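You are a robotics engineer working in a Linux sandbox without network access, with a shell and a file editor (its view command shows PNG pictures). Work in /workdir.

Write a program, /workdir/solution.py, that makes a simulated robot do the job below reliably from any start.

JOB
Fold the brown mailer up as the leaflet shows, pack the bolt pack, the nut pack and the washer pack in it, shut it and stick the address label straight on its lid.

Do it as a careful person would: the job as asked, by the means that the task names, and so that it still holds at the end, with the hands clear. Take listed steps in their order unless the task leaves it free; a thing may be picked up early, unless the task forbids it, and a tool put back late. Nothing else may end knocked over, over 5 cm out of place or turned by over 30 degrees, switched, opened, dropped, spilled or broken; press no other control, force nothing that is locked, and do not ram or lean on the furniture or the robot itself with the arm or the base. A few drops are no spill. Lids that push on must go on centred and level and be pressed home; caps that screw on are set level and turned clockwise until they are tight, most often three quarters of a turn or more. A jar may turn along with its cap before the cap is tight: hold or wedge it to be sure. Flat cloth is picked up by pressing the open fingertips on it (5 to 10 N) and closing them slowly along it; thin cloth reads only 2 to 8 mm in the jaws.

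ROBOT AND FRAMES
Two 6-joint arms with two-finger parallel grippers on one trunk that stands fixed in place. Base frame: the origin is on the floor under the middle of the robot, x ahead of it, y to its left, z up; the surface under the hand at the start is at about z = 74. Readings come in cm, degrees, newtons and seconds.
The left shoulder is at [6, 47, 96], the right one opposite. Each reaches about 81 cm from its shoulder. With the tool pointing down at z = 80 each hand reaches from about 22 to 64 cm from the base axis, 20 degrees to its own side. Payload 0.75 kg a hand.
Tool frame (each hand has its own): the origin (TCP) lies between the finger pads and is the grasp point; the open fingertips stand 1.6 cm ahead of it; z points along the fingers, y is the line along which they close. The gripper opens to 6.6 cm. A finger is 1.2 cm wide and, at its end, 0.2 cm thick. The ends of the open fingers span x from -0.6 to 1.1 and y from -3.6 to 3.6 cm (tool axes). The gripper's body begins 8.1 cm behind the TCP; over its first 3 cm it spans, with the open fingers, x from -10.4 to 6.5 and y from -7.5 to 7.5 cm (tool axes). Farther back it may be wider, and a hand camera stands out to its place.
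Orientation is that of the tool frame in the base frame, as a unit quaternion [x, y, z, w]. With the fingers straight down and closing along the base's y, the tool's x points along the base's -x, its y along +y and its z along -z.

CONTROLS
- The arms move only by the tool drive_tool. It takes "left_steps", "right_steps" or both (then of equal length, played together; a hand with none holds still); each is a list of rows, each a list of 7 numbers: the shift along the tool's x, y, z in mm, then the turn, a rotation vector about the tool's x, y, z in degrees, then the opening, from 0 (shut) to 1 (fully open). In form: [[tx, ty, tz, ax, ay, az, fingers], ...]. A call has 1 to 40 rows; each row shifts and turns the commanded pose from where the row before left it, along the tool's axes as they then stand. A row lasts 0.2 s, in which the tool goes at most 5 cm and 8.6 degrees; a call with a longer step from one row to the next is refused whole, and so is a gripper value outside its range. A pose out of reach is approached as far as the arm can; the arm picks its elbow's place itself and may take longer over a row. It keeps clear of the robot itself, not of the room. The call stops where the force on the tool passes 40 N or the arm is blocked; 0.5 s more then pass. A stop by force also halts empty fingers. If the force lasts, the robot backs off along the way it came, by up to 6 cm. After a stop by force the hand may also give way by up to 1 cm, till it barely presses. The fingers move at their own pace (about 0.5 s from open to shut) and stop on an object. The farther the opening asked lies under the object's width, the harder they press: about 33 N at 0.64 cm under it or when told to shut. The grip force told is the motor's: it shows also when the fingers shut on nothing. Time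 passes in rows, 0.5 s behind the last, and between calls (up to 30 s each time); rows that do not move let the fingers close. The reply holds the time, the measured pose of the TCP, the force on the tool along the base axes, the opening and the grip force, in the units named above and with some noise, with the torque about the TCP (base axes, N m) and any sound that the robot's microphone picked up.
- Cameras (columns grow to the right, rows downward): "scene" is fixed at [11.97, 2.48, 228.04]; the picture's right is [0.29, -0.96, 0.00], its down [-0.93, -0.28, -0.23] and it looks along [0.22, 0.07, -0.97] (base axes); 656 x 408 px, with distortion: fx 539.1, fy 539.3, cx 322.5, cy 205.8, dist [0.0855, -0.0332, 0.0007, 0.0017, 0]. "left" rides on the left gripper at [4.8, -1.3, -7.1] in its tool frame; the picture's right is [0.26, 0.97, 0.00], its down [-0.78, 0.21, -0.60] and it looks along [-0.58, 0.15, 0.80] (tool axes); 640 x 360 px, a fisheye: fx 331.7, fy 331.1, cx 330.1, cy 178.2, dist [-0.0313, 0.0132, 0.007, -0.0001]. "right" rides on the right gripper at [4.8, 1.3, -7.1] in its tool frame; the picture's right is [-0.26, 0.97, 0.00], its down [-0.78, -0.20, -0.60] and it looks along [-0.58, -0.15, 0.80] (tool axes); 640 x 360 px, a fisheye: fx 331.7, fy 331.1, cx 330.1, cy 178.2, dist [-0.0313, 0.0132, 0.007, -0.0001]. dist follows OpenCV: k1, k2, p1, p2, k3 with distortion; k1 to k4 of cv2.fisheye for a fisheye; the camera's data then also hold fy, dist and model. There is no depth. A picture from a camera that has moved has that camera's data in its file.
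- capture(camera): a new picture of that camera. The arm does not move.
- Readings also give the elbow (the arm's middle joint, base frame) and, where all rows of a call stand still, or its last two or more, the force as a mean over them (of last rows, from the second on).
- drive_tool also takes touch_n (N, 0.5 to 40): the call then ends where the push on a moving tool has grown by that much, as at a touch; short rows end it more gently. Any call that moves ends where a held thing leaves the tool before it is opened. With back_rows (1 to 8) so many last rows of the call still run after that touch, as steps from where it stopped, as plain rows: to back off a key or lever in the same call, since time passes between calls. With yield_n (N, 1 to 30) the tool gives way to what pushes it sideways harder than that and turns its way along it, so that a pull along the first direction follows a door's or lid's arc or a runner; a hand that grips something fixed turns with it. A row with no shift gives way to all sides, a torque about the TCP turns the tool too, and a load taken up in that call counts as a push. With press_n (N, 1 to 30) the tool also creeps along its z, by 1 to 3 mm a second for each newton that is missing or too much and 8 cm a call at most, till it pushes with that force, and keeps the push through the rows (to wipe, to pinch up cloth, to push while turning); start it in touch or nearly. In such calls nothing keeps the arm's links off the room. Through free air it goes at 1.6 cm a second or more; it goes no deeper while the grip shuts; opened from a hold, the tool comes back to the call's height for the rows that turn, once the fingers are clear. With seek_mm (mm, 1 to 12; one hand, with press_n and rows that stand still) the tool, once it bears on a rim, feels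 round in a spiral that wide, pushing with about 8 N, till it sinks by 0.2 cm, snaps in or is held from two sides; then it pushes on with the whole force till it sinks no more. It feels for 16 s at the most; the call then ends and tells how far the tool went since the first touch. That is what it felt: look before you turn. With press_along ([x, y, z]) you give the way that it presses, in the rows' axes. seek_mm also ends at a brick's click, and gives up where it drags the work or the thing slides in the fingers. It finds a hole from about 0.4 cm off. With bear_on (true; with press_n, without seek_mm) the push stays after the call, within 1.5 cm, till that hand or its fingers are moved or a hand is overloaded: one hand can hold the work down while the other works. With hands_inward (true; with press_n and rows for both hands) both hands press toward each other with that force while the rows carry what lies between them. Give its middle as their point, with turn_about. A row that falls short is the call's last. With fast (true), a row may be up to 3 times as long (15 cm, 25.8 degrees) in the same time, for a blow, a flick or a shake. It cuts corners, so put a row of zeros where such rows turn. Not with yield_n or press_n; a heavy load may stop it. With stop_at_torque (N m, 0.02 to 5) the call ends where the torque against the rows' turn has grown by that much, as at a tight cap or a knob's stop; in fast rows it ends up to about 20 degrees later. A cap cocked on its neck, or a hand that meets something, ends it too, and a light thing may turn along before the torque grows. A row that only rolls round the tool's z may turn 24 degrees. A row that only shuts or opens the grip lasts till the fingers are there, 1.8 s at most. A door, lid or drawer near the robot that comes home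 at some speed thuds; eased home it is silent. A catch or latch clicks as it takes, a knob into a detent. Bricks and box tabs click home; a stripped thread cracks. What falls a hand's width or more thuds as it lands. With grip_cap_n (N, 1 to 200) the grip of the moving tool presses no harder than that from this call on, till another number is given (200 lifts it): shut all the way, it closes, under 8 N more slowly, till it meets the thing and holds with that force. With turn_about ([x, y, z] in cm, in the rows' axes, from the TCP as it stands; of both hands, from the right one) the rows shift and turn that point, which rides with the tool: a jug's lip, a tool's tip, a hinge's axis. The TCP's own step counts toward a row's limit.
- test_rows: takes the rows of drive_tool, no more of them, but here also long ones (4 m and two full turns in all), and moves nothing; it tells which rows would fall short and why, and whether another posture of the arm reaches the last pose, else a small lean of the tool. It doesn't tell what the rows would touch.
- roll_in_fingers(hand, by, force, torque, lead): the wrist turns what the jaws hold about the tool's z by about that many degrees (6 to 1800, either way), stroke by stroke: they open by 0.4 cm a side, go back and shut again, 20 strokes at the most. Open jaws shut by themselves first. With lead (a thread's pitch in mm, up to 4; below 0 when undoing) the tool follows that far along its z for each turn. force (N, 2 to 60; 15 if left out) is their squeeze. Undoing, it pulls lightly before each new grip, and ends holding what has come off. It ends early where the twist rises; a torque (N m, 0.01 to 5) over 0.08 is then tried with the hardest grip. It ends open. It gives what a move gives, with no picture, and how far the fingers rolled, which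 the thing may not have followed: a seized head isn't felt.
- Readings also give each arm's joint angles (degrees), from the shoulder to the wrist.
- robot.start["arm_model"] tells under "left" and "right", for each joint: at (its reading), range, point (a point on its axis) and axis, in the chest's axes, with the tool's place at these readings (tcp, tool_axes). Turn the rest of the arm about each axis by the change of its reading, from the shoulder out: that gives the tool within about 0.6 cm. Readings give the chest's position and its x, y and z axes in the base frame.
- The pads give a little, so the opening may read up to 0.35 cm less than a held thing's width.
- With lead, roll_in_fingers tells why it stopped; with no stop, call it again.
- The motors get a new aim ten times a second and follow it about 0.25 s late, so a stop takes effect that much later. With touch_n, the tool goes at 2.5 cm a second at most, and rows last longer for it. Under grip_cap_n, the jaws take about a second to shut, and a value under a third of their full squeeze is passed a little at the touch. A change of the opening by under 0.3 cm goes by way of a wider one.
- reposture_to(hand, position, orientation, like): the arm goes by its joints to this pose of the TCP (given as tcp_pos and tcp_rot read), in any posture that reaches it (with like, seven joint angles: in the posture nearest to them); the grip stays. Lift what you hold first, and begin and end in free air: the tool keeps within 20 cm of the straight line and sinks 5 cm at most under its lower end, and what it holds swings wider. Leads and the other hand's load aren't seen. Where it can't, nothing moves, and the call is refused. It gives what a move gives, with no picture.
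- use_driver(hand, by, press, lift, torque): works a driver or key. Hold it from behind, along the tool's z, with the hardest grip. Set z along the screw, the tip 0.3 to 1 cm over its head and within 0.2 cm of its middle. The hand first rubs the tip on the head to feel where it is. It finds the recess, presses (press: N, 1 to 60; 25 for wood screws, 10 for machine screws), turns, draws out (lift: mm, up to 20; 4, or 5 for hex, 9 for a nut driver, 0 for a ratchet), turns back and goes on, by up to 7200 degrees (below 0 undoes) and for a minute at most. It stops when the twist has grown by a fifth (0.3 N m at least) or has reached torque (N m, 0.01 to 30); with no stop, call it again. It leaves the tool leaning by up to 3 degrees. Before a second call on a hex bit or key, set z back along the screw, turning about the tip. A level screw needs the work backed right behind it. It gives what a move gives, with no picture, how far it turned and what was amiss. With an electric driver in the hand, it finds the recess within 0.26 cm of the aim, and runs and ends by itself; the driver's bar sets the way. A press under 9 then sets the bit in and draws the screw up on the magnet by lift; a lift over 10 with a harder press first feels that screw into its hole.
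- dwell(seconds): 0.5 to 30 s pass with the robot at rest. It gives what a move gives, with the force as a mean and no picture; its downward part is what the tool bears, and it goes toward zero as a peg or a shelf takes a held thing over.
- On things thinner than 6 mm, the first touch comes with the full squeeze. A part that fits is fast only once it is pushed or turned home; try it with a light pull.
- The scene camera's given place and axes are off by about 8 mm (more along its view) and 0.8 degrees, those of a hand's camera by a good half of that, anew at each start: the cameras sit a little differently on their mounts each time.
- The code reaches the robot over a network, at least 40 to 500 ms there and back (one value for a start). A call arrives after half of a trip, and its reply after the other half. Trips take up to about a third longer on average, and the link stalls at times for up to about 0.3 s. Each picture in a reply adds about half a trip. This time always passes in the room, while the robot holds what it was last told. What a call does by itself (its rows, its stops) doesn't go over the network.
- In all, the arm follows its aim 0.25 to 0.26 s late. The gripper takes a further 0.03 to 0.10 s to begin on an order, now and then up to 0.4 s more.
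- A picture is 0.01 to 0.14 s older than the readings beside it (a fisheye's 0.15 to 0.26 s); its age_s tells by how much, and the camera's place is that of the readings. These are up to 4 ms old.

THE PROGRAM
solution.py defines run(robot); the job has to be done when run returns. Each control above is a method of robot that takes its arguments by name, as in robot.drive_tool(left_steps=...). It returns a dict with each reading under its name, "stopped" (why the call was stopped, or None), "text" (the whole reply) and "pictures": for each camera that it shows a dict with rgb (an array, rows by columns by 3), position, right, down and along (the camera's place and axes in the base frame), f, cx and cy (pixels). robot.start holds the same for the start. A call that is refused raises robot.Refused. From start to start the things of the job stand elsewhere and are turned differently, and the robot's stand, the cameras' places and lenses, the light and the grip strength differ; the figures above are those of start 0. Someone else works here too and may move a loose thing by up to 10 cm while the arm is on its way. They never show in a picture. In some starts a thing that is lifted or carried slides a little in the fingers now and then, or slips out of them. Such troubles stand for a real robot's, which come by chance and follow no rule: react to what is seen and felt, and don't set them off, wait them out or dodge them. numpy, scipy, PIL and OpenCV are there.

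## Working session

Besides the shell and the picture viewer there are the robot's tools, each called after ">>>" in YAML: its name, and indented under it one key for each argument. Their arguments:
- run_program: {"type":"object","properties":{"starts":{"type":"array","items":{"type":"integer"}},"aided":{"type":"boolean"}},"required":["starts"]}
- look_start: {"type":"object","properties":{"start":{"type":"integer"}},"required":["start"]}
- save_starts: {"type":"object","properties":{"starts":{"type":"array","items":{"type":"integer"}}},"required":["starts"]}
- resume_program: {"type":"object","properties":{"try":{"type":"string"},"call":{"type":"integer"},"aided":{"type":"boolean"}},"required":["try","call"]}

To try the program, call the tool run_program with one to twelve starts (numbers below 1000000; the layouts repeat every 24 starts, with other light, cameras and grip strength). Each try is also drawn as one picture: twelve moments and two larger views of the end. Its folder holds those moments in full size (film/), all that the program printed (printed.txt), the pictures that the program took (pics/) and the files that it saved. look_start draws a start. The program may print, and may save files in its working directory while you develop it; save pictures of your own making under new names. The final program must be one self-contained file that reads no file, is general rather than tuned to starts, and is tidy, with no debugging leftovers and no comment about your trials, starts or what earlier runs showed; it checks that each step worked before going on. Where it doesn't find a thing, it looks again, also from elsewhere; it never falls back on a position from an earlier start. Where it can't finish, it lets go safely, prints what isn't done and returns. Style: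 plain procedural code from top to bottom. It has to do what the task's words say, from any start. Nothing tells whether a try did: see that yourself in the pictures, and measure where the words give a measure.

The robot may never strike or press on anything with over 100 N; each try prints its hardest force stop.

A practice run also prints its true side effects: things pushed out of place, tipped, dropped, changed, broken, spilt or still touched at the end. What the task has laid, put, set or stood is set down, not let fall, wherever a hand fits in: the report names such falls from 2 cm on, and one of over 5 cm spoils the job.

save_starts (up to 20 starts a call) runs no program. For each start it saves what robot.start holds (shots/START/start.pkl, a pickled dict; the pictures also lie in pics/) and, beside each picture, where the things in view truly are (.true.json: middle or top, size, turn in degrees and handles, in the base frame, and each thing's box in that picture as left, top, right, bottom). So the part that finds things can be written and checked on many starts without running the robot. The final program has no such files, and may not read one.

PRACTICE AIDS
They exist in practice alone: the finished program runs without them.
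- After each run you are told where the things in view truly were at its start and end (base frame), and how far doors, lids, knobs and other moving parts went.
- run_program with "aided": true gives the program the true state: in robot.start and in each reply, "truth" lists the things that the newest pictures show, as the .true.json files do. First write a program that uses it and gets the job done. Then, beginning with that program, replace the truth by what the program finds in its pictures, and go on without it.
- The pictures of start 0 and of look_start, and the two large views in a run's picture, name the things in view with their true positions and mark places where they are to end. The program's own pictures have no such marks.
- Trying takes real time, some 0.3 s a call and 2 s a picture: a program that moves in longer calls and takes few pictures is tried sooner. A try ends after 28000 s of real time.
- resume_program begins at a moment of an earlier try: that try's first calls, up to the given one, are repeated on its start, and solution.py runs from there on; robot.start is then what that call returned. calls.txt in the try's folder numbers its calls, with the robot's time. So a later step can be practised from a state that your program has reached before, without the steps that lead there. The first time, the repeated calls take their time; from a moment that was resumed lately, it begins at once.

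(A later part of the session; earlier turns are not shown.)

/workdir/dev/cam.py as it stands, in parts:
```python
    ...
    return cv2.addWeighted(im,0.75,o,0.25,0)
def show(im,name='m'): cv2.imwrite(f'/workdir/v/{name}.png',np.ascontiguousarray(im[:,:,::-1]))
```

```bash
cd /workdir; mkdir -p src; cat > src/00_head.py <<'E'
"""Fold the brown mailer, pack the three packs, shut it and label it.

Lengths are in cm and angles in degrees. The mailer's frame has its origin on the table under the middle
of the mailer's floor, X to the mailer's right, Y toward its lid and Z up.
"""
import cv2
import numpy as np
from scipy.ndimage import distance_transform_edt, map_coordinates
from scipy.optimize import least_squares
from scipy.spatial.transform import Rotation

HANDS = ('left', 'right')
JOINTS = [0, 1, 3, 4, 5, 6]
EX, EY, EZ = np.eye(3)
FULL_GAP = 6.6
TIP = 1.6                       # fingertips ahead of the TCP
TIP_X = 0.25                    # middle of a fingertip along the tool's x
FRICTION = np.array([0.14, 0.62, 0.34, 0.06, 0.04, 0.22])     # dead band of each joint
SAG = np.array([0.0, 0.17, 0.155, 1.2, 0.4, 0.0])             # of each joint per N m of the arm's weight

world = {}                      # the robot, its last reply and what is known of the things
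arms = {}                       # for each hand: its model, its calibration and its commanded pose


class GiveUp(Exception):
    """A step could not be done."""


# ---------------------------------------------------------------- geometry

def unit(v):
    v = np.asarray(v, float)
    return v / np.linalg.norm(v)


def spin(vector):
    """Rotation matrix of a rotation vector in degrees."""
    return cv2.Rodrigues(np.radians(np.asarray(vector, float)))[0]


def spin_of(matrix):
    return np.degrees(Rotation.from_matrix(matrix).as_rotvec())


def frame(z, y):
    """Axes with this z and with y as near as may be to the one given."""
    z = unit(z)
    y = unit(y - z * (np.asarray(y, float) @ z))
    return np.column_stack([np.cross(y, z), y, z])


def wrap(angle, period=360.0):
    return (angle + period / 2) % period - period / 2


def sind(angle):
    return np.sin(np.radians(angle))


def cosd(angle):
    return np.cos(np.radians(angle))


E
cat > src/10_arm.py <<'E'
# ---------------------------------------------------------------- arms

def chain(hand, q):
    """Joint points, joint axes, TCP and tool axes at the joint angles q."""
    arm = arms[hand]
    turn, shift = np.eye(3), np.zeros(3)
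    points, axes = [], []
    for point, axis, angle in zip(arm['points'], arm['axes'], q - arm['at']):
        points.append(turn @ point + shift)
        axes.append(turn @ axis)
        step = spin(axis * angle)
        shift = turn @ (point - step @ point) + shift
        turn = turn @ step
    return np.array(points), np.array(axes), turn @ arm['tcp'] + shift, turn @ arm['tool']


def solve(hand, p, R, q):
    """The joint angles near q that give this pose, or None."""
    q = np.array(q, float)
    for _ in range(60):
        points, axes, now_p, now_R = chain(hand, q)
        error = np.r_[p - now_p, 20 * np.radians(spin_of(R @ now_R.T))]
        if np.linalg.norm(error) < 0.003:
            limits = arms[hand]['limits']
            read = q - arms[hand]['offsets']
            inside = np.all(read > limits[:, 0] + 2) and np.all(read < limits[:, 1] - 2)
            return q if inside and read[2] > 24 else None
        J = np.vstack([np.cross(axes, now_p - points).T, 20 * axes.T])
        step = np.degrees(np.linalg.solve(J.T @ J + 0.05 * np.eye(6), J.T @ error))
        q += step * min(1.0, 20 / (np.abs(step).max() + 1e-9))
    return None


def sag(hand, q):
    """How far each joint hangs past its command under the arm's own weight."""
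    points, axes, p, R = chain(hand, q)
    masses = ((0.4 * points[1] + 0.6 * points[2], 0.8, 2), (0.5 * (points[2] + points[4]), 0.75, 3),
              (0.6 * points[4] + 0.4 * p - 1.2 * R[:, 0], 0.75, 6))
    torque = np.zeros(6)
    for centre, mass, count in masses:
        torque[:count] += np.sum(np.cross(centre - points[:count], -0.098 * mass * EZ) * axes[:count], axis=1)
    return SAG * torque


def read_joints(hand):
    """The joint readings, refined by the finer reading of the TCP."""
    reply = world['reply']
    q = np.array(reply[hand + '_joint angles'], float)[JOINTS]
    points, axes, p, _ = chain(hand, q)
    J = np.radians(np.cross(axes, p - points).T)
    return q + J.T @ np.linalg.solve(J @ J.T + 0.01 * np.eye(3), np.array(reply[hand + '_tcp_pos']) - p)


def joints(hand):
    return read_joints(hand) + arms[hand]['offsets']


def tool_pose(hand):
    """Where the tool truly is."""
    return chain(hand, joints(hand))[2:]


def read_pose(hand):
    reply = world['reply']
    return np.array(reply[hand + '_tcp_pos'], float), Rotation.from_quat(reply[hand + '_tcp_rot']).as_matrix()


def finger_gap(hand):
    return world['reply'][hand + '_finger_gap']


def set_up_arms(robot):
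    world.clear()
    world.update(robot=robot, reply=robot.start, table=74.0)
    chest = np.array(robot.start['chest position'], float)
    chest_axes = np.array(robot.start['chest axes'], float)
    for hand in HANDS:
        model = robot.start['arm_model'][hand]
        axes = np.array(model['axis'], float)[JOINTS] @ chest_axes
        arms[hand] = dict(points=np.array(model['point'], float)[JOINTS] @ chest_axes + chest,
                          axes=axes / np.linalg.norm(axes, axis=1, keepdims=True),
                          at=np.array(model['at'], float)[JOINTS], limits=np.array(model['range'], float)[JOINTS],
                          tcp=np.array(model['tcp'], float) @ chest_axes + chest,
                          tool=Rotation.from_matrix((np.array(model['tool_axes']) @ chest_axes).T).as_matrix(),
                          offsets=np.zeros(6), mount=np.zeros(6), bias=np.zeros(6), lead=np.zeros(6), opening=1.0)
        arms[hand]['aim'] = read_joints(hand)
    for hand in HANDS:
        anchor(hand)


def anchor(hand):
    """Give the hand, in free air, an absolute command, so that its commanded pose is known."""
    arm = arms[hand]
    q = read_joints(hand)
    p, R = chain(hand, q - sag(hand, q))[2:]
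    world['reply'] = world['robot'].reposture_to(
        hand=hand, position=p.tolist(), orientation=Rotation.from_matrix(R).as_quat().tolist(),
        like=list(world['reply'][hand + '_joint angles']))
    arm.update(command=(p, R), aim=joints(hand), bias=np.zeros(6), lead=np.zeros(6))


def rows_for(hand, route):
    """Rows that take the hand through these (true joint angles, opening), allowing for sag and friction."""
    arm = arms[hand]
    rows = []
    for q, opening in route:
        change = q - arm['aim']
        arm['lead'] = np.clip(arm['lead'] + 12 * change * FRICTION, -FRICTION, FRICTION)
        goal_p, goal_R = chain(hand, q - arm['offsets'] + arm['lead'] + arm['bias'] - sag(hand, q))[2:]
        p, R = arm['command']
        shift, turn = R.T @ (goal_p - p), spin_of(R.T @ goal_R)
        shift *= min(1.0, 4.9 / (np.linalg.norm(shift) + 1e-9))
        turn *= min(1.0, 8.4 / (np.linalg.norm(turn) + 1e-9))
        rows.append([*(10 * shift).tolist(), *turn.tolist(), float(np.clip(opening, 0, 1))])
        arm.update(command=(p + R @ shift, R @ spin(turn)), aim=q, opening=opening)
    return rows


def play(routes, **options):
    """Play a route for one hand or for both. Returns why it was stopped, or None."""
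    length = max(len(route) for route in routes.values())
    routes = {hand: route + route[-1:] * (length - len(route)) for hand, route in routes.items()}
    for first in range(0, length, 40):
        steps = {hand + '_steps': rows_for(hand, route[first:first + 40]) for hand, route in routes.items()}
        world['reply'] = world['robot'].drive_tool(**steps, **options)
        if world['reply']['stopped']:
            for hand in routes:
                q = joints(hand)
                arms[hand].update(command=read_pose(hand), aim=q, lead=np.zeros(6), bias=np.zeros(6))
            return world['reply']['stopped']
    return None


def plan(hand, poses, speed=12.0, turn_speed=35.0, start=None):
    """A route along straight lines through the poses (TCP, axes, gap or None), at cm/s and degrees/s."""
    q, opening = start or (arms[hand]['aim'], arms[hand]['opening'])
    route = []
    for goal_p, goal_R, gap in poses:
        p, R = chain(hand, q)[2:]
        turn = spin_of(R.T @ goal_R)
        first_opening, goal_opening = opening, opening if gap is None else gap / FULL_GAP
        count = int(np.ceil(max(np.linalg.norm(goal_p - p) / speed, np.linalg.norm(turn) / turn_speed, 0.1) / 0.2 - 0.01))
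        for k in np.arange(1, count + 1) / count:
            last, q = q, solve(hand, p + k * (goal_p - p), R @ spin(k * turn), q)
            if q is None or np.abs(q - last).max() > 45:
                raise GiveUp('the %s hand cannot reach %s' % (hand, np.round(goal_p, 1)))
            opening = first_opening + k * (goal_opening - first_opening)
            route.append((q, opening))
    return route


def swing_route(hand, q, gap=None):
    """A route straight through the joints' angles to q."""
    arm = arms[hand]
    opening = arm['opening'] if gap is None else gap / FULL_GAP
    shares = np.linspace(0, 1, 13)
    poses = [chain(hand, arm['aim'] + k * (q - arm['aim']))[2:] for k in shares]
    need = max(max(np.linalg.norm(b[0] - a[0]) / 3.8, np.linalg.norm(spin_of(a[1].T @ b[1])) / 7.4)
               for a, b in zip(poses, poses[1:]))
    count = max(2, int(np.ceil(12 * need)))
    return [(arm['aim'] + k / count * (q - arm['aim']), opening) for k in range(1, count + 1)]


def move(hand, poses, speed=12.0, turn_speed=35.0, **options):
    return play({hand: plan(hand, poses, speed, turn_speed)}, **options)


def lag(hand):
    """How far the TCP lies from where it was sent."""
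    return tool_pose(hand)[0] - chain(hand, arms[hand]['aim'])[2]


def settle(hand, tolerance=0.12, tries=3):
    """In free air, trim the command until the hand stands where it was sent."""
    arm = arms[hand]
    for _ in range(tries):
        if np.linalg.norm(lag(hand)) < tolerance:
            return
        error = arm['aim'] - joints(hand)
        lead = np.clip(arm['lead'] + 12 * error * FRICTION, -FRICTION, FRICTION)
        arm['bias'] = np.clip(arm['bias'] + np.where(lead * arm['lead'] > 0, 0.8, 0.4) * error, -2, 2)
        arm['lead'] = lead
        play({hand: [(arm['aim'], arm['opening'])] * 2})


E
cat > src/20_cam.py <<'E'
# ---------------------------------------------------------------- cameras

def look(camera):
    """A new picture, with the arm's readings if the camera rides on a hand."""
    picture = dict(world['robot'].capture(camera=camera)['pictures'][camera], camera=camera)
    if camera in HANDS:
        picture['q'] = read_joints(camera)
    return picture


def camera_pose(picture, offsets=None, mount=None):
    """The camera's true place and axes."""
    p = np.array(picture['position'], float)
    R = Rotation.from_matrix(np.column_stack([picture['right'], picture['down'], picture['along']])).as_matrix()
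    camera = picture['camera']
    if mount is None:
        mount = arms[camera]['mount'] if camera in HANDS else world.get('scene mount', np.zeros(6))
    p, R = p + R @ mount[:3], R @ spin(mount[3:])
    if camera in HANDS:
        offsets = arms[camera]['offsets'] if offsets is None else offsets
        read_p, read_R = chain(camera, picture['q'])[2:]
        true_p, true_R = chain(camera, picture['q'] + offsets)[2:]
        turn = true_R @ read_R.T
        p, R = true_p + turn @ (p - read_p), turn @ R
    return p, R


def to_pixels(picture, local):
    """Pixels of points given in the camera's axes."""
    d = picture['dist']
    x, y, z = local[..., 0], local[..., 1], local[..., 2]
    if picture['model'] == 'fisheye':
        r = np.hypot(x, y) + 1e-9
        t = np.minimum(np.arctan2(r, z), 1.5)
        k = t * (1 + t ** 2 * (d[0] + t ** 2 * (d[1] + t ** 2 * (d[2] + t ** 2 * d[3])))) / r
        u, v = x * k, y * k
    else:
        x, y = x / np.maximum(z, 1.0), y / np.maximum(z, 1.0)
        r2 = np.minimum(x * x + y * y, 1.2)
        k = 1 + r2 * (d[0] + r2 * (d[1] + r2 * d[4]))
        u = x * k + 2 * d[2] * x * y + d[3] * (r2 + 2 * x * x)
        v = y * k + d[2] * (r2 + 2 * y * y) + 2 * d[3] * x * y
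    return np.stack([u * picture['f'] + picture['cx'], v * picture['fy'] + picture['cy']], axis=-1)


def project(picture, points):
    p, R = camera_pose(picture)
    return to_pixels(picture, (np.asarray(points, float) - p) @ R)


def to_rays(picture, pixels):
    """Unit rays through pixels, in the camera's axes."""
    K = np.array([[picture['f'], 0, picture['cx']], [0, picture['fy'], picture['cy']], [0, 0, 1]])
    undistort = cv2.fisheye.undistortPoints if picture['model'] == 'fisheye' else cv2.undistortPoints
    flat = undistort(np.asarray(pixels, float).reshape(-1, 1, 2), K, np.array(picture['dist'], float)).reshape(-1, 2)
    rays = np.c_[flat, np.ones(len(flat))]
    return rays / np.linalg.norm(rays, axis=1, keepdims=True)


def on_plane(pose, rays, height):
    """Where a camera's rays meet the level plane at this height."""
    along = rays @ pose[1].T
    return pose[0] + along * ((height - pose[0][2]) / np.minimum(along[:, 2], -0.05))[:, None]


E
cat > src/30_blank.py <<'E'
# ---------------------------------------------------------------- the flat blank

CARD = 0.3
HALF_OUTLINE = [
    (0, -9.13), (0.5, -9.26), (0.87, -9.63), (1.02, -10.15), (8.25, -10.15), (8.25, -9.97), (10.5, -9.8), (12.92, -8.4),
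    (12.92, -5.9), (12.55, -5.45), (12.55, -5.32), (13.58, -5.32), (13.58, -4.92), (19.05, -4.62), (19.05, -1.0),
    (19.32, -0.85), (19.32, 0.85), (19.05, 1.0), (19.05, 4.62), (13.58, 4.92), (13.58, 5.32), (12.55, 5.32),
    (12.55, 5.45), (12.92, 5.9), (12.92, 8.4), (10.5, 9.8), (8.25, 9.97), (8.25, 10.15), (7.6, 10.25), (8.2, 10.45),
    (8.9, 10.87), (9.7, 11.6), (10.6, 12.9), (11.25, 14.0), (11.6, 14.85), (11.6, 18.13), (7.5, 19.47), (7.5, 20.15),
    (7.07, 20.15), (7.07, 22.7), (6.85, 23.4), (6.4, 24.0), (5.8, 24.37), (5.1, 24.5), (0, 24.5)]
OUTLINE = np.array(HALF_OUTLINE + [(-x, y) for x, y in HALF_OUTLINE[-2:0:-1]])


def outline_distances():
    """Signed distance from the blank's outline and its two slots, on a grid of 20 cells a cm."""
    inside = np.zeros((1400, 1400), np.uint8)
    slot = np.array([(7.72, -1.05), (8.1, -1.05), (8.1, 1.05), (7.72, 1.05)])
    for shape, value in ((OUTLINE, 1), (slot, 0), (-slot, 0)):
        cv2.fillPoly(inside, [np.round((shape + [35, 28]) * 320).astype(np.int32)], value, cv2.LINE_8, 4)
    return np.where(inside > 0, 1.0 - distance_transform_edt(inside), distance_transform_edt(1 - inside)) / 20


OUTLINE_DISTANCES = outline_distances()


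def card_and_mat(picture):
    """Masks of the brown card and of the green mat, and the picture smoothed."""
    smooth = cv2.GaussianBlur(picture['rgb'].astype(np.float32), (0, 0), 0.8)
    r, g, b = np.moveaxis(smooth, 2, 0)
    total = r + g + b + 1
    card = ((r - g) / total > 0.035) & ((g - b) / total > 0.025) & (total > 150)
    mat = ((g - r) / total > 0.04) & (g > b) & (total > 100)
    return card, mat, smooth


def card_edge_rays(picture, most=500):
    """Rays through the pixels where card borders on the mat."""
    card, mat, smooth = card_and_mat(picture)
    redness = smooth[..., 0] - smooth[..., 1]
    gx, gy = cv2.Sobel(redness, cv2.CV_32F, 1, 0) / 8, cv2.Sobel(redness, cv2.CV_32F, 0, 1) / 8
    slope = np.hypot(gx, gy)
    y, x = np.nonzero(slope > 3)
    peak = slope[y, x]
    nx, ny = gx[y, x] / peak, gy[y, x] / peak
    before, after = (map_coordinates(slope, [y + s * ny, x + s * nx], order=1) for s in (-1, 1))
    good = (peak >= before) & (peak > after)
    for s, mask in ((3, card), (-3, mat)):
        good &= map_coordinates(mask.astype(np.uint8), [y + s * ny, x + s * nx], order=0) > 0
    shift = 0.5 * (before - after) / np.minimum(before - 2 * peak + after, -1e-6)
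    pixels = np.c_[x + shift * nx, y + shift * ny][good]
    if not len(pixels):
        return np.zeros((0, 3))
    return to_rays(picture, pixels[::1 + len(pixels) // most])


def outline_misses(pose, rays, place, table):
    """How far from the outline of a blank at place (x, y, yaw) each ray passes."""
    turn = spin(place[2] * EZ)
    misses = []
    for height in (table, table + CARD):
        local = (on_plane(pose, rays, height) - [place[0], place[1], 0]) @ turn
        misses.append(map_coordinates(OUTLINE_DISTANCES, [(local[:, 1] + 28) * 20, (local[:, 0] + 35) * 20],
                                      order=1, mode='nearest'))
    return np.minimum(*misses)


def fit_loose_camera(picture, rays, place):
    """The camera pose from which the blank at place looks as in the picture, and the share of edges that fit."""
    p, R = camera_pose(picture)
    pivot = p + R @ [0, 4, 7.5]

    def pose(x):
        return pivot + spin(x[3:]) @ (p - pivot) + x[:3], spin(x[3:]) @ R

    x = np.zeros(6)
    for scale in (2, 1, 0.4, 0.15, 0.06):
        x = least_squares(lambda x: np.r_[outline_misses(pose(x), rays, place, world['table']),
                                          scale * x * [1, 1, 1, 0.1, 0.1, 0.1]],
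                          x, loss='cauchy', f_scale=scale, max_nfev=15).x
    return pose(x), np.mean(np.abs(outline_misses(pose(x), rays, place, world['table'])) < 0.15)


def calibrate(pictures, place):
    """Fit the joints' offsets, the hand cameras' mounts and the blank's place to pictures of the flat blank.

    Returns the place and, for each picture, the share of its edges that fit."""
    rays = [card_edge_rays(picture, 300) for picture in pictures]
    loose = [fit_loose_camera(picture, r, place) if len(r) > 60 else (None, 0) for picture, r in zip(pictures, rays)]
    used = [k for k, (_, share) in enumerate(loose) if share > 0.5]
    seen = {k: (loose[k][0][0] - [place[0], place[1], 0], loose[k][0][1]) for k in used}
    spread = np.r_[np.tile([2, 0.8, 0.8, 4, 2, 4, 0.4, 0.4, 0.4, 0.4, 0.4, 0.4], 2), 50, 50, 50, 0.05]

    def pose(x, k):
        first = 12 * HANDS.index(pictures[k]['camera'])
        return camera_pose(pictures[k], x[first:first + 6], x[first + 6:first + 12])

    def pose_misses(x):
        misses = [0.1 * x / spread]
        turn = spin(x[26] * EZ)
        for k in used:
            p, R = pose(x, k)
            misses += [p - turn @ seen[k][0] - [place[0] + x[24], place[1] + x[25], x[27]],
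                       0.3 * spin_of(R @ (turn @ seen[k][1]).T)]
        return np.concatenate(misses)

    def edge_misses(x, k):
        return outline_misses(pose(x, k), rays[k], place + x[24:27], world['table'] + x[27])

    x = least_squares(pose_misses, np.zeros(28), loss='soft_l1', f_scale=0.2, max_nfev=12).x
    x = least_squares(lambda x: np.concatenate([0.15 * x / spread] + [edge_misses(x, k) for k in used]),
                      x, loss='cauchy', f_scale=0.1, max_nfev=10).x
    shares = [np.mean(np.abs(edge_misses(x, k)) < 0.15) if k in used else 0.0 for k in range(len(pictures))]
    for k, hand in enumerate(HANDS):
        arm = arms[hand]
        arm['aim'] = arm['aim'] + x[12 * k:12 * k + 6] - arm['offsets']
        arm.update(offsets=x[12 * k:12 * k + 6], mount=x[12 * k + 6:12 * k + 12])
    world['table'] += x[27]
    return place + x[24:27], shares


E
cat > dev/devlib.py <<'E'
# ================================================================ development only
import pickle, sys, time, os, traceback
np.set_printoptions(precision=2, suppress=True, linewidth=200)
OUT = open('out.txt', 'w', buffering=1) if 'runs' in os.getcwd() else sys.stdout
def say(*a): print(*a, file=OUT)
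class Proxy:
    def __init__(s, robot, n=0):
        s.robot = robot; s.start = robot.start; s.Refused = robot.Refused; s.n = n
        s.log = [dict(name='start', k={}, r=robot.start, n=n)]; s.truth = robot.start.get('truth')
    def __getattr__(s, name):
        def f(**k):
            r = getattr(s.robot, name)(**k); s.n += 1
            s.log.append(dict(name=name, k=k, r=r, n=s.n, aim={h: arms[h].get('aim') for h in arms}, cal={h: (arms[h]['offsets'], arms[h]['mount']) for h in arms},
                              world={a: b for a, b in world.items() if a not in ('robot', 'reply')}))
            if r.get('truth'): s.truth = r['truth']
            extra = [l for l in r['text'].split('\n') if not l.startswith(('clock', 'left', 'right', 'chest', 'taken'))]
            if extra: say('   >>', s.n, extra)
            return r
        return f
def check(name):
    pickle.dump((world['robot'].n, arms, {k: v for k, v in world.items() if k != 'robot'}), open(name + '.ck', 'wb'))
    say('CHECK', name, 'call', world['robot'].n, 't', world['reply']['clock'])
def thing(n):
    for t in world['robot'].truth or []:
        if t['name'] == n: return t
def angles():
    return ' '.join(''.join(w[0] for w in t['name'][13:].split()) + '=%.0f' % t['now'] for t in sorted(world['robot'].truth or [], key=lambda t: t['name']) if 'now' in t)
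def true_place():
    t = thing('brown mailer'); a = t['yaw']
    w = thing('brown mailer inside')
    return np.array([t['centre'][0], t['centre'][1], a], float)
def note(tag, *hands):
    t = thing('brown mailer')
    s = ' '.join('%s lag%s F%s g%.2f' % (h[0], lag(h), world['reply'][h + '_ft_force'], finger_gap(h)) for h in hands)
    say(world['robot'].n, 't%.0f' % world['reply']['clock'], tag, s, '|', (t['centre'], t['yaw'], t['tilt']) if t else '', angles())
def run(robot):
    if RESUME:
        n, a, w = pickle.load(open('/workdir/runs/' + RESUME + '.ck', 'rb'))
        px = Proxy(robot, n); arms.update(a); world.update(w); world['robot'] = px
    else:
        px = Proxy(robot)
    try: main(px)
    except Exception: say(traceback.format_exc()); print(traceback.format_exc()[-300:])
    finally: pickle.dump(px.log, open('log.pkl', 'wb'))
RESUME = None
E
cat > mk.sh <<'E'
#!/bin/bash
# mk.sh experiment.py [try/checkpoint]
cd /workdir; cat src/[0-8]*.py dev/devlib.py dev/$1 > solution.py
[ -n "$2" ] && echo "RESUME='$2'" >> solution.py
python3 -c "import ast;ast.parse(open('solution.py').read())"; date
E
chmod +x mk.sh
cat > dev/e5.py <<'E'
def mp(x, y, z):
    c = world['place']; return spin(c[2] * EZ) @ np.array([x, y, z], float) + [c[0], c[1], world['table']]
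def mR(R): return spin(world['place'][2] * EZ) @ R
DOWN = frame(-EZ, EY)
def park(h):
    s = 1 if h == 'left' else -1
    q = solve(h, np.array([30, s * 33, 101.]), spin(-s * 30 * EZ) @ DOWN, [30, 0, 95, 0, 80, 0])
    return swing_route(h, q, FULL_GAP)
def views(h, centre):
    s = 1 if h == 'left' else -1
    out = []
    for roll, tilt, side, dist in ((-20, 10, 0, 27), (40, 5, 22, 22), (95, 25, -10, 30), (130, 0, 10, 24), (30, 20, -28, 20)):
        arm_dir = unit(np.r_[centre[:2] - [6, 47 * s], 0])
        across = np.cross(EZ, arm_dir)
        R = spin(arm_dir * side * s) @ spin(-across * tilt) @ frame(-EZ, spin(s * (roll - 50) * EZ) @ across * 1.0)
        R = R if True else R
        al = R @ [-.58, .15 * s, .8]
        eye = centre - al * dist; p = eye - R @ [4.8, -1.3 * s, -7.1]
        q = solve(h, p, R, [50, 30, 80, 0, 60, 0])
        say(h, p, q)
        if q is not None and p[2] > 82: out.append(q)
    return out
def main(robot):
    set_up_arms(robot)
    world['place'] = true_place()
    play({h: park(h) for h in HANDS}); note('park', *HANDS)
    pics = []
    for h in HANDS:
        for q in views(h, mp(0, 4, 0)):
            play({h: swing_route(h, q) + [(q, 1.0)]}); note('view', h); pics.append(look(h))
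        play({h: park(h)})
    t = time.time()
    place, shares = calibrate(pics, world['place'] + [1, -1, 1])
    say(place, world['place'], world['table'], shares, time.time() - t, [(arms[h]['offsets'], arms[h]['mount']) for h in HANDS])
    world['place'] = place
    check('cal')
E
./mk.sh e5.py; cat > dev/off.py <<'E'
# offline: load the library with a saved start
import pickle, glob, sys, numpy as np
src=''.join(open(f).read() for f in sorted(glob.glob('/workdir/src/[0-8]*.py')))+open('/workdir/dev/devlib.py').read()
exec(compile(src,'lib','exec'),globals())
class Fake:
    def __init__(s,start): s.start=start; s.Refused=Exception
    def reposture_to(s,**k): return s.start
def load_start(n): set_up_arms(Fake(pickle.load(open(f'/workdir/shots/{n}/start.pkl','rb'))))
def load_ck(name):
    n,a,w=pickle.load(open('/workdir/runs/'+name+'.ck','rb')); arms.update(a); world.update(w)
def show(im,name='m'): cv2.imwrite(f'/workdir/v/{name}.png',np.ascontiguousarray(im[:,:,::-1]))
E
cd dev; python3 - <<'E'
exec(open('off.py').read()); exec(open('e5.py').read())
load_start(20); world['place']=np.array([40.9,-.7,-88])
for h in HANDS: views(h,mp(0,4,0)); print(len(park(h)))
E
```

```text
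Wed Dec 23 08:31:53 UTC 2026
left [46.55 12.06 87.19] [ 40.08  34.71  75.59   2.07  59.89 -81.57]
left [35.91  3.8  82.82] [ 63.68  42.84  72.13 -24.6   67.02  12.08]
left [29.73  4.04 88.26] [ 58.84  18.48 104.82  10.85  30.89  47.25]
left [36.55 -8.27 84.29] None
left [41.49  9.05 78.94] [ 35.48  40.18  90.52  46.43  45.32 -62.7 ]
5
right [ 46.4  -13.19  87.19] [ 39.23  33.09  78.47   2.13  58.65 -81.83]
right [35.86 -4.82 82.82] [ 63.22  41.25  75.2  -24.85  65.76  12.93]
right [29.67 -4.98 88.26] [ 58.33  17.16 106.93  10.98  30.11  47.19]
right [36.64  7.24 84.29] None
right [ 41.38 -10.13  78.94] [ 34.53  39.01  92.9   47.26  44.66 -64.16]
8
```

```bash
cd /workdir; sed -i 's/((-20, 10, 0, 27), (40, 5, 22, 22), (95, 25, -10, 30), (130, 0, 10, 24), (30, 20, -28, 20))/((-20, 10, 0, 27), (40, 5, 22, 26), (95, 25, -10, 30), (115, 30, 5, 26), (30, 15, -28, 27))/' dev/e5.py
python3 - <<'E'
s=open('/workdir/dev/e5.py').read()
open('/workdir/dev/common.py','w').write(s[:s.index('def main')]+'''
def calib(robot):
    set_up_arms(robot)
    world['place'] = true_place()
    play({h: park(h) for h in HANDS}); note('park', *HANDS)
    pics = []
    for h in HANDS:
        for q in views(h, mp(0, 4, 0)):
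            play({h: swing_route(h, q) + [(q, 1.0)]}); note('view', h); pics.append(look(h))
        play({h: park(h)})
    t = time.time()
    place, shares = calibrate(pics, world['place'] + [1, -1, 1])
    say(place, world['place'], world['table'], np.array(shares), time.time() - t, [(arms[h]['offsets'], arms[h]['mount']) for h in HANDS])
    world['place'] = place
def at(R, local, x, y, z, gap=None):
    R = mR(R); return (mp(x, y, z) - R @ np.array(local, float), R, gap)
def swing(h, pose, q0=None):
    q = solve(h, pose[0], pose[1], arms[h]['aim'] if q0 is None else q0)
    say('swing', h, q)
    play({h: swing_route(h, q, pose[2])})
def tip(h, local=(0.25, 0, 1.6)):
    p, R = tool_pose(h); c = world['place']
    return spin(-c[2] * EZ) @ (p + R @ np.array(local) - [c[0], c[1], world['table']])
def camto(h, eye, target, up):
    s = 1 if h == 'right' else -1
    Rc = Rotation.from_matrix(np.column_stack([[-.26*s,.97,0],[-.78,-.2*s,-.6],[-.58,-.15*s,.8]])).as_matrix()
    R = frame(np.array(target, float) - eye, np.array(up, float)) @ Rc.T
    return (np.array(eye) - R @ [4.8, 1.3 * s, -7.1], R, None)
''')
E
sed -i 's#dev/devlib.py dev/\$1#dev/devlib.py dev/common.py dev/$1#' mk.sh
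cat > dev/e6.py <<'E'
def main(robot):
    calib(robot); check('cal')
    # pictures of the other gripper
    swing('right', (np.array([38, -9, 90.]), DOWN, 0)); settle('right'); note('r', 'right')
    swing('left', camto('left', [38, 10, 91], [38, -9, 95], [0, 0, 1])); settle('left'); note('l', 'left'); look('left')
    swing('right', (np.array([38, -9, 90.]), frame(-EZ, EX), 0)); settle('right'); look('left')
    swing('left', camto('left', [38, 20, 91], [38, -9, 98], [0, 0, 1])); settle('left'); look('left')
    swing('right', (np.array([38, -9, 90.]), DOWN, 0)); settle('right'); look('left')
    play({h: park(h) for h in HANDS}); look('scene')
    # holder
    RL = frame([sind(40), 0, -cosd(40)], EY); c = (0.85, 0, 1.6)
    swing('left', at(RL, c, -6, 0, 6, 0))
    move('left', [at(RL, c, -6, 0, 1.3)], 6); note('above', 'left'); settle('left'); note('settled', 'left')
    for z in (0.8, 0.5, 0.3, 0.1, -0.1, -0.4):
        move('left', [at(RL, c, -6, 0, z)], 2); note('z%.1f' % z, 'left'); say(tip('left', c))
    check('held')
    RR = frame([-0.3, sind(30), -cosd(30)], -EY); c = (0.55, 3.3, 1.6)
    swing('right', at(RR, c, 5, -11.3, 6, 6.6))
    move('right', [at(RR, c, 5, -11.3, 1.2)], 6); note('above', 'right'); settle('right'); note('settled', 'right')
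    for z in (0.6, 0.3, 0.1, -0.1):
        move('right', [at(RR, c, 5, -11.3, z)], 2); note('z%.1f' % z, 'right'); say(tip('right', c))
    look('right')
    for y in (-10.4, -10.0, -9.7):
        move('right', [at(RR, c, 5, y, 0.05)], 2); note('y%.1f' % y, 'right'); say(tip('right', c))
    def arc(a, r): return at(RR, c, 5, -5.15 - r * cosd(a), 0.15 + r * sind(a))
    for a, r in ((5, 4.55), (10, 4.5), (20, 4.4), (30, 4.2), (45, 4.0)):
        move('right', [arc(a, r)], 2); note('a%d' % a, 'right'); say(tip('right', c))
    look('right'); look('left')
    move('right', [arc(30, 4.0), arc(15, 4.3)], 2); note('back', 'right')
    move('right', [arc(a, 4.0) for a in (30, 45, 60, 75, 90)], 3); note('90', 'right'); look('right')
    move('right', [arc(a, 4.0) for a in (75, 60, 45)], 3); note('back', 'right')
    move('right', [arc(a, 4.0) for a in (60, 75, 90, 105, 120)], 3); note('120', 'right')
    move('right', [arc(a, 4.0) for a in (105, 90, 75, 60)], 3); note('back', 'right')
    move('right', [arc(a, 4.0) for a in (75, 90, 105, 120, 135, 150)], 3); note('150', 'right'); look('scene')
    move('right', [arc(a, 4.0) for a in (135, 120, 105, 90, 75, 60)], 3); note('back', 'right')
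    world['reply'] = robot.dwell(seconds=10); note('dwell'); look('right')
E
./mk.sh e6.py
```

```text
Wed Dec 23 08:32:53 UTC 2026
```

>>> run_program:
  starts: [20]
  aided: true

```text
start 20: the program ran to its end; ended at 135 s after 87 calls; force stops 2, the hardest at 47 N; side effects: sp box front is still touched; picture: runs/007_start20/film.png
truly, at the start (base frame, cm): brown mailer middle [40.9, -0.7, 74.1], turned -88.0 degrees; bolt pack middle [57.6, 14.9, 75.0], turned 19.0 degrees; brown mailer inside top [41.3, -0.7, 74.3], turned -88.0 degrees; nut pack middle [45.2, 23.0, 74.9], turned 88.0 degrees; washer pack middle [64.6, 41.4, 74.9], turned 117.0 degrees; address label middle [50.4, -29.4, 81.5], turned -93.0 degrees; brown mailer right front ear middle [33.7, -11.4, 74.1], turned to -0.0 degrees (shut 90.0, open 0.0); brown mailer front wall middle [33.3, -0.9, 74.1], turned to 0.0 degrees (shut 90.0, open 0.0); brown mailer left front ear middle [33.1, 9.5, 74.1], turned to -0.0 degrees (shut 90.0, open 0.0); brown mailer right outer wall middle [41.2, -11.8, 74.1], turned to -0.0 degrees (shut 90.0, open 0.0); brown mailer left inner wall middle [40.4, 16.0, 74.1], turned to 0.0 degrees (shut 90.0, open 0.0); brown mailer left wall top middle [40.5, 13.2, 74.1], turned to -0.0 degrees (shut 90.0, open 0.0); brown mailer right wall top middle [41.3, -14.6, 74.1], turned to -0.0 degrees (shut 90.0, open 0.0); brown mailer left outer wall middle [40.6, 10.4, 74.1], turned to -0.0 degrees (shut 90.0, open 0.0); brown mailer right inner wall middle [41.3, -17.4, 74.1], turned to 0.0 degrees (shut 90.0, open 0.0); brown mailer right back ear middle [48.7, -11.0, 74.1], turned to 0.0 degrees (shut 90.0, open 0.0)
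truly, at the end (base frame, cm): brown mailer middle [42.9, -2.8, 74.2], turned -89.0 degrees; bolt pack middle [57.6, 14.9, 75.0], turned 19.0 degrees; brown mailer inside top [43.3, -2.8, 74.3], turned -89.0 degrees; nut pack middle [45.2, 23.0, 74.9], turned 88.0 degrees; washer pack middle [64.6, 41.4, 74.9], turned 117.0 degrees; address label middle [50.4, -29.4, 81.5], turned -93.0 degrees; brown mailer front wall middle [35.3, -2.9, 74.1], turned to 0.0 degrees (shut 90.0, open 0.0); brown mailer left front ear middle [35.1, 7.5, 74.2], turned to 0.8 degrees (shut 90.0, open 0.0); brown mailer left outer wall middle [42.6, 8.3, 74.2], turned to 0.1 degrees (shut 90.0, open 0.0); brown mailer right front ear middle [35.6, -13.4, 74.2], turned to 0.3 degrees (shut 90.0, open 0.0); brown mailer left wall top middle [42.6, 11.2, 74.2], turned to -0.0 degrees (shut 90.0, open 0.0); brown mailer right outer wall middle [43.1, -13.9, 74.2], turned to 0.2 degrees (shut 90.0, open 0.0); brown mailer left inner wall middle [42.5, 13.9, 74.2], turned to -0.0 degrees (shut 90.0, open 0.0); brown mailer back wall middle [50.5, -2.6, 74.2], turned to -0.0 degrees (shut 90.0, open 0.0); brown mailer left back ear middle [50.1, 7.9, 74.2], turned to 0.0 degrees (shut 90.0, open 0.0); brown mailer right wall top middle [43.2, -16.7, 74.2], turned to 0.0 degrees (shut 90.0, open 0.0)
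truly, parts that move: brown mailer right front ear turns from 90 (shut) to 0 (open) degrees: -0 at the start, -0 to 0.3 on the way, 0.3 at the end; brown mailer front wall turns from 90 (shut) to 0 (open) degrees: 0 at the start, 0 to 0.3 on the way, 0 at the end; brown mailer left front ear turns from 90 (shut) to 0 (open) degrees: -0 at the start, -0 to 0.8 on the way, 0.8 at the end; brown mailer right outer wall turns from 90 (shut) to 0 (open) degrees: -0 at the start, -0 to 0.4 on the way, 0.2 at the end; brown mailer left inner wall turns from 90 (shut) to 0 (open) degrees: 0 at the start, 0 to 0 on the way, -0 at the end; brown mailer left wall top turns from 90 (shut) to 0 (open) degrees: -0 at the start, -0 to -0 on the way, -0 at the end; brown mailer right wall top turns from 90 (shut) to 0 (open) degrees: -0 at the start, -0 to -0 on the way, 0 at the end; brown mailer left outer wall turns from 90 (shut) to 0 (open) degrees: -0 at the start, -0 to 0.2 on the way, 0.1 at the end
```

```bash
cd /workdir; cut -c1-260 runs/007_start20/out.txt | sed 's/ [a-z]*=-\?0//g'
```

```text
3 t4 park l lag[-0.13  0.11  0.  ] F[4.9, -5.1, 2.4] g6.59 r lag[-0.08 -0.09  0.08] F[4.2, 3.7, 1.6] g6.59 | ([40.9, -0.7, 74.1], -88.0, 0)
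left [46.55 12.06 87.19] [ 40.08  34.71  75.59   2.07  59.89 -81.57]
left [33.23  5.05 85.51] [ 65.82  36.2   78.89 -24.44  67.72  14.04]
left [29.73  4.04 88.26] [ 58.84  18.48 104.82  10.85  30.89  47.25]
left [30.71 -1.09 83.92] [ 67.38  30.73  95.15 -26.49  28.8  100.76]
left [40.52 14.62 83.29] [ 30.63  31.21  96.24  39.47  54.01 -60.6 ]
4 t7 view l lag[-0.01 -0.04  0.08] F[-8.8, 8.3, 0.0] g6.59 | ([40.9, -0.7, 74.1], -88.0, 0)
6 t10 view l lag[-0.21  0.02 -0.06] F[1.7, -1.5, 1.8] g6.59 | ([40.9, -0.7, 74.1], -88.0, 0)
8 t13 view l lag[-0.17 -0.    0.11] F[4.5, -7.9, -3.0] g6.59 | ([40.9, -0.7, 74.1], -88.0, 0)
10 t14 view l lag[-0.14  0.19  0.19] F[-2.2, 7.0, 2.4] g6.59 | ([40.9, -0.7, 74.1], -88.0, 0)
12 t18 view l lag[-0.24  0.1  -0.42] F[4.8, -3.4, 0.0] g6.59 | ([40.9, -0.7, 74.1], -88.0, 0)
right [ 46.4  -13.19  87.19] [ 39.23  33.09  78.47   2.13  58.65 -81.83]
right [33.16 -6.03 85.51] [ 65.41  34.7   81.65 -24.64  66.67  14.83]
right [29.67 -4.98 88.26] [ 58.33  17.16 106.93  10.98  30.11  47.19]
right [30.71  0.14 83.92] [ 67.01  29.48  97.46 -27.59  27.97 102.21]
right [ 40.34 -15.68  83.29] [ 29.57  30.04  98.42  39.87  53.45 -61.69]
15 t24 view r lag[ 0.05 -0.19  0.13] F[-8.3, -7.9, 0.7] g6.59 | ([40.9, -0.7, 74.1], -88.0, 0)
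17 t27 view r lag[0.11 0.06 0.25] F[0.4, 0.2, 1.7] g6.59 | ([40.9, -0.7, 74.1], -88.0, 0)
19 t30 view r lag[ 0.12 -0.06  0.08] F[3.8, 6.2, -3.1] g6.59 | ([40.9, -0.7, 74.1], -88.0, 0)
21 t32 view r lag[0.12 0.12 0.03] F[-2.2, -8.8, 1.2] g6.59 | ([40.9, -0.7, 74.1], -88.0, 0)
23 t36 view r lag[-0.13 -0.17 -0.07] F[-1.5, -0.2, 2.3] g6.59 | ([40.9, -0.7, 74.1], -88.0, 0)
[ 40.29   0.96 -88.46] [ 40.9  -0.7 -88. ] 71.66897177125746 [0.26 0.03 0.01 0.1  0.   0.09 0.29 0.31 0.15 0.9 ] 4.551718711853027 [(array([-6.34, -1.65, -0.44, -4.23,  1.66, -0.01]), array([-3.13,  3.34,  7.17,  0.07, -0.79, -0.81])), (array([ 0.03,  0.52,  1
CHECK cal call 25 t 38.0
swing right [49.88 31.82 74.4   0.03 73.82 49.82]
29 t47 r r lag[ 0.03  0.01 -0.02] F[8.2, 6.7, -1.3] g0.00 | ([40.9, -0.7, 74.1], -88.0, 0)
swing left [  40.55   27.14  102.29   94.07   43.7  -136.6 ]
31 t54 l l lag[0.06 0.01 0.04] F[-3.1, 5.2, 2.9] g6.59 | ([40.9, -0.7, 74.1], -88.0, 0)
swing right [ 49.89  31.78  74.47   0.03  73.72 139.83]
swing left [  28.13   19.4   116.87   92.84   54.24 -146.05]
swing right [49.88 31.82 74.4   0.03 73.82 49.82]
swing left [  38.47   36.38  100.44   65.56   32.7  -104.07]
49 t78 above l lag[ 0.97 -0.97  3.39] F[-9.5, 13.0, 30.2] g0.00 | ([41.8, -2.1, 74.2], -88.0, 0)
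   >> 50 ['stops so far: 1, the hardest at 47 N', 'stopped in row 2 (left hand): the force on the tool passed its limit at 47 N (the readings are from after the stop); the commanded pose is now the measured one']
50 t79 settled l lag[0. 0. 0.] F[2.7, -2.5, -0.9] g0.00 | ([41.9, -2.1, 74.2], -88.0, 0)
   >> 51 ['stops so far: 1, the hardest at 47 N']
51 t82 z0.8 l lag[ 1.2  -1.08  3.91] F[-5.1, 9.7, 27.7] g0.00 | ([41.9, -2.1, 74.2], -88.0, 0)
[-4.77  1.25  4.74]
   >> 52 ['stops so far: 1, the hardest at 47 N']
52 t83 z0.5 l lag[ 1.32 -1.23  4.17] F[-10.4, 13.5, 28.0] g0.00 | ([42.0, -2.3, 74.2], -88.0, 0)
[-4.62  1.37  4.7 ]
   >> 53 ['stops so far: 1, the hardest at 47 N']
53 t84 z0.3 l lag[ 1.52 -1.49  4.41] F[-4.5, 9.7, 27.6] g0.00 | ([42.2, -2.6, 74.2], -88.0, 0)
[-4.34  1.58  4.74]
   >> 54 ['stops so far: 1, the hardest at 47 N']
54 t84 z0.1 l lag[ 1.55 -1.54  4.61] F[-6.6, 10.8, 29.2] g0.00 | ([42.2, -2.6, 74.2], -88.0, 0)
[-4.28  1.61  4.75]
   >> 55 ['stops so far: 1, the hardest at 47 N']
55 t85 z-0.1 l lag[ 1.6  -1.57  4.82] F[-9.4, 12.5, 33.4] g0.00 | ([42.2, -2.7, 74.2], -88.0, 0)
[-4.25  1.66  4.76]
   >> 56 ['stops so far: 1, the hardest at 47 N']
56 t86 z-0.4 l lag[ 1.67 -1.65  5.11] F[-9.8, 14.7, 35.1] g0.00 | ([42.3, -2.8, 74.2], -88.0, 0) lfe=1
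[-4.16  1.73  4.75]
CHECK held call 56 t 86.1
swing right [ 66.39  28.43 109.59 -55.91  22.1   28.82]
   >> 57 ['stops so far: 1, the hardest at 47 N']
   >> 58 ['stops so far: 1, the hardest at 47 N']
58 t91 above r lag[ 0.23 -0.04  0.31] F[-6.4, -12.2, 15.1] g6.51 | ([42.3, -2.8, 74.2], -88.0, 0) lfe=1
   >> 59 ['stops so far: 1, the hardest at 47 N']
   >> 60 ['stops so far: 1, the hardest at 47 N']
   >> 61 ['stops so far: 1, the hardest at 47 N']
61 t94 settled r lag[0.21 0.11 0.27] F[-1.8, -5.3, 12.7] g6.40 | ([42.3, -2.9, 74.2], -88.0, 0) lfe=1
   >> 62 ['stops so far: 1, the hardest at 47 N']
62 t95 z0.6 r lag[0.24 0.23 0.86] F[-8.6, -17.7, 30.0] g6.40 | ([42.3, -2.9, 74.2], -88.0, 0) lfe=1
[  4.76 -11.01   1.43]
   >> 63 ['stops so far: 2, the hardest at 47 N', 'stopped in row 1 (right hand): the force on the tool passed its limit at 40 N (the readings are from after the stop); the commanded pose is now the measured one']
63 t96 z0.3 r lag[0. 0. 0.] F[0.1, 1.7, 2.7] g6.53 | ([42.4, -2.9, 74.2], -88.0, 0) lfe=1
[  4.7  -11.01   1.48]
   >> 64 ['stops so far: 2, the hardest at 47 N']
64 t97 z0.1 r lag[0.19 0.56 1.4 ] F[-6.1, -10.4, 13.9] g6.51 | ([42.4, -2.9, 74.2], -88.0, 0) lfe=1
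[  4.37 -11.05   1.47]
   >> 65 ['stops so far: 2, the hardest at 47 N']
65 t98 z-0.1 r lag[0.19 0.58 1.59] F[-7.0, -13.8, 17.7] g6.51 | ([42.4, -2.9, 74.2], -88.0, 0) lfe=1
[  4.35 -11.05   1.46]
   >> 67 ['stops so far: 2, the hardest at 47 N']
67 t100 y-10.4 r lag[-0.51  1.04  1.44] F[-9.1, -11.6, 12.4] g6.53 | ([42.4, -2.9, 74.2], -88.0, 0) lfe=1
[  3.91 -10.83   1.47]
   >> 68 ['stops so far: 2, the hardest at 47 N']
68 t100 y-10.0 r lag[-0.87  1.13  1.44] F[-8.9, -12.5, 13.2] g6.53 | ([42.4, -2.9, 74.2], -88.0, 0) lfe=1
[  3.83 -10.8    1.47]
   >> 69 ['stops so far: 2, the hardest at 47 N']
69 t101 y-9.7 r lag[-0.96  1.32  1.45] F[-11.2, -11.8, 13.3] g6.56 | ([42.4, -2.9, 74.2], -88.0, 0) lfe=1
[  3.63 -10.59   1.48]
   >> 70 ['stops so far: 2, the hardest at 47 N']
70 t102 a5 r lag[0.08 0.68 0.97] F[2.8, 7.0, -5.8] g6.56 | ([42.4, -2.9, 74.2], -88.0, 0) lfe=1
[ 4.25 -9.57  1.51]
   >> 71 ['stops so far: 2, the hardest at 47 N']
71 t103 a10 r lag[-0.01  0.68  0.91] F[1.6, 5.7, -6.7] g6.56 | ([42.4, -2.9, 74.2], -88.0, 0) lfe=1
[ 4.27 -9.54  1.83]
   >> 72 ['stops so far: 2, the hardest at 47 N']
72 t104 a20 r lag[-0.06  0.47  0.81] F[0.6, 0.5, -6.3] g6.56 | ([42.4, -2.9, 74.2], -88.0, 0) lfe=1
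[ 4.49 -9.3   2.46]
   >> 73 ['stops so far: 2, the hardest at 47 N']
73 t105 a30 r lag[0.01 0.39 0.7 ] F[-0.9, -0.3, -5.0] g6.56 | ([42.4, -2.9, 74.2], -88.0, 0) lfe=1
[ 4.57 -8.74  2.94]
   >> 74 ['stops so far: 2, the hardest at 47 N']
74 t106 a45 r lag[0.06 0.45 0.83] F[-1.3, 1.1, -6.2] g6.56 | ([42.4, -2.9, 74.2], -88.0, 0) lfe=1
[ 4.51 -7.88  3.8 ]
   >> 77 ['stops so far: 2, the hardest at 47 N']
77 t108 back r lag[0.32 0.35 1.  ] F[0.7, 1.3, 2.5] g6.56 | ([42.4, -2.9, 74.2], -88.0, 0) lfe=1
   >> 78 ['stops so far: 2, the hardest at 47 N']
78 t111 90 r lag[0.05 0.46 0.95] F[-3.9, -6.6, 3.0] g6.56 | ([42.4, -2.9, 74.2], -88.0, 0) lfe=1
   >> 80 ['stops so far: 2, the hardest at 47 N']
80 t113 back r lag[0.28 0.4  1.01] F[1.5, 2.2, 3.6] g6.56 | ([42.4, -2.9, 74.2], -88.0, 0) lfe=1
   >> 81 ['stops so far: 2, the hardest at 47 N']
81 t115 120 r lag[-0.5   1.27  1.6 ] F[-7.9, -7.3, 6.6] g6.56 | ([42.9, -2.6, 74.1], -89.0, 0) lfe=1
   >> 82 ['stops so far: 2, the hardest at 47 N']
82 t118 back r lag[0.35 0.37 0.98] F[5.4, 6.9, -4.3] g6.56 | ([42.8, -2.7, 74.1], -89.0, 0) lfe=1
   >> 83 ['stops so far: 2, the hardest at 47 N']
83 t121 150 r lag[-0.67  2.3   2.96] F[-11.7, -10.8, 15.8] g6.56 | ([43.8, -2.1, 74.2], -90.0, 0) lfe=1
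   >> 85 ['stops so far: 2, the hardest at 47 N']
85 t124 back r lag[0.4  0.44 0.94] F[4.8, 7.4, -4.9] g6.56 | ([42.9, -2.8, 74.2], -89.0, 0) lfe=1
   >> 86 ['stops so far: 2, the hardest at 47 N']
86 t134 dwell  | ([42.9, -2.8, 74.2], -89.0, 0) lfe=1
```

```bash
cd /workdir/dev; cat >> off.py <<'E'
def load_log(run): return pickle.load(open(f'/workdir/runs/{run}/log.pkl','rb'))
def pics_of(log,cal=False):
    out=[]; last=log[0]['r']
    for l in log:
        if l['name']=='capture':
            c=l['k']['camera']; p=dict(l['r']['pictures'][c],camera=c,n=l['n'],truth=l['r'].get('truth'),cal=l['cal'],world=l['world'],reply=last)
            if c in HANDS:
                world['reply']=last; p['q']=read_joints(c)
            out.append(p)
        elif l['name']!='test_rows': last=l['r']
    return out
E
sed -i "s/'chest', 'taken'/'chest', 'taken', 'stops so far'/" devlib.py
python3 - <<'E'
exec(open('off.py').read())
load_start(20); log=load_log('007_start20'); pics=pics_of(log)[:10]
for p in pics:
    r=card_edge_rays(p,300); (pp,R),sh=fit_loose_camera(p,r,np.array([41.9,-1.7,-87])); p0,R0=camera_pose(p)
    print(p['camera'],len(r),sh,pp-p0,spin_of(R@R0.T))
E
```

```text
left 249 1.0 [ 0.32 -0.02 -0.08] [-2.53 -2.35  1.61]
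left 281 0.608540925266904 [ 2.46 -3.64 -1.52] [ 1.4  -2.39  4.37]
left 297 1.0 [  7.51   0.02 -20.4 ] [-25.95   0.37  -8.52]
left 262 0.5267175572519084 [  6.61  -6.78 -11.32] [-26.62  -1.12  -3.57]
left 274 0.3102189781021898 [ 1.08 -2.55 -9.37] [-12.34  15.04  -8.7 ]
right 243 1.0 [0.28 1.38 0.58] [-4.73 -2.63  0.24]
right 262 0.5305343511450382 [  3.19  -1.89 -16.56] [ -0.05 -40.58   1.46]
right 256 0.6171875 [  8.32  -0.35 -17.04] [35.17 10.29 17.7 ]
right 296 0.7297297297297297 [  7.63   9.9  -13.08] [  7.89 -10.66   2.69]
right 284 0.971830985915493 [ 1.48 -0.96  0.24] [-0.03 -0.71  1.27]
```

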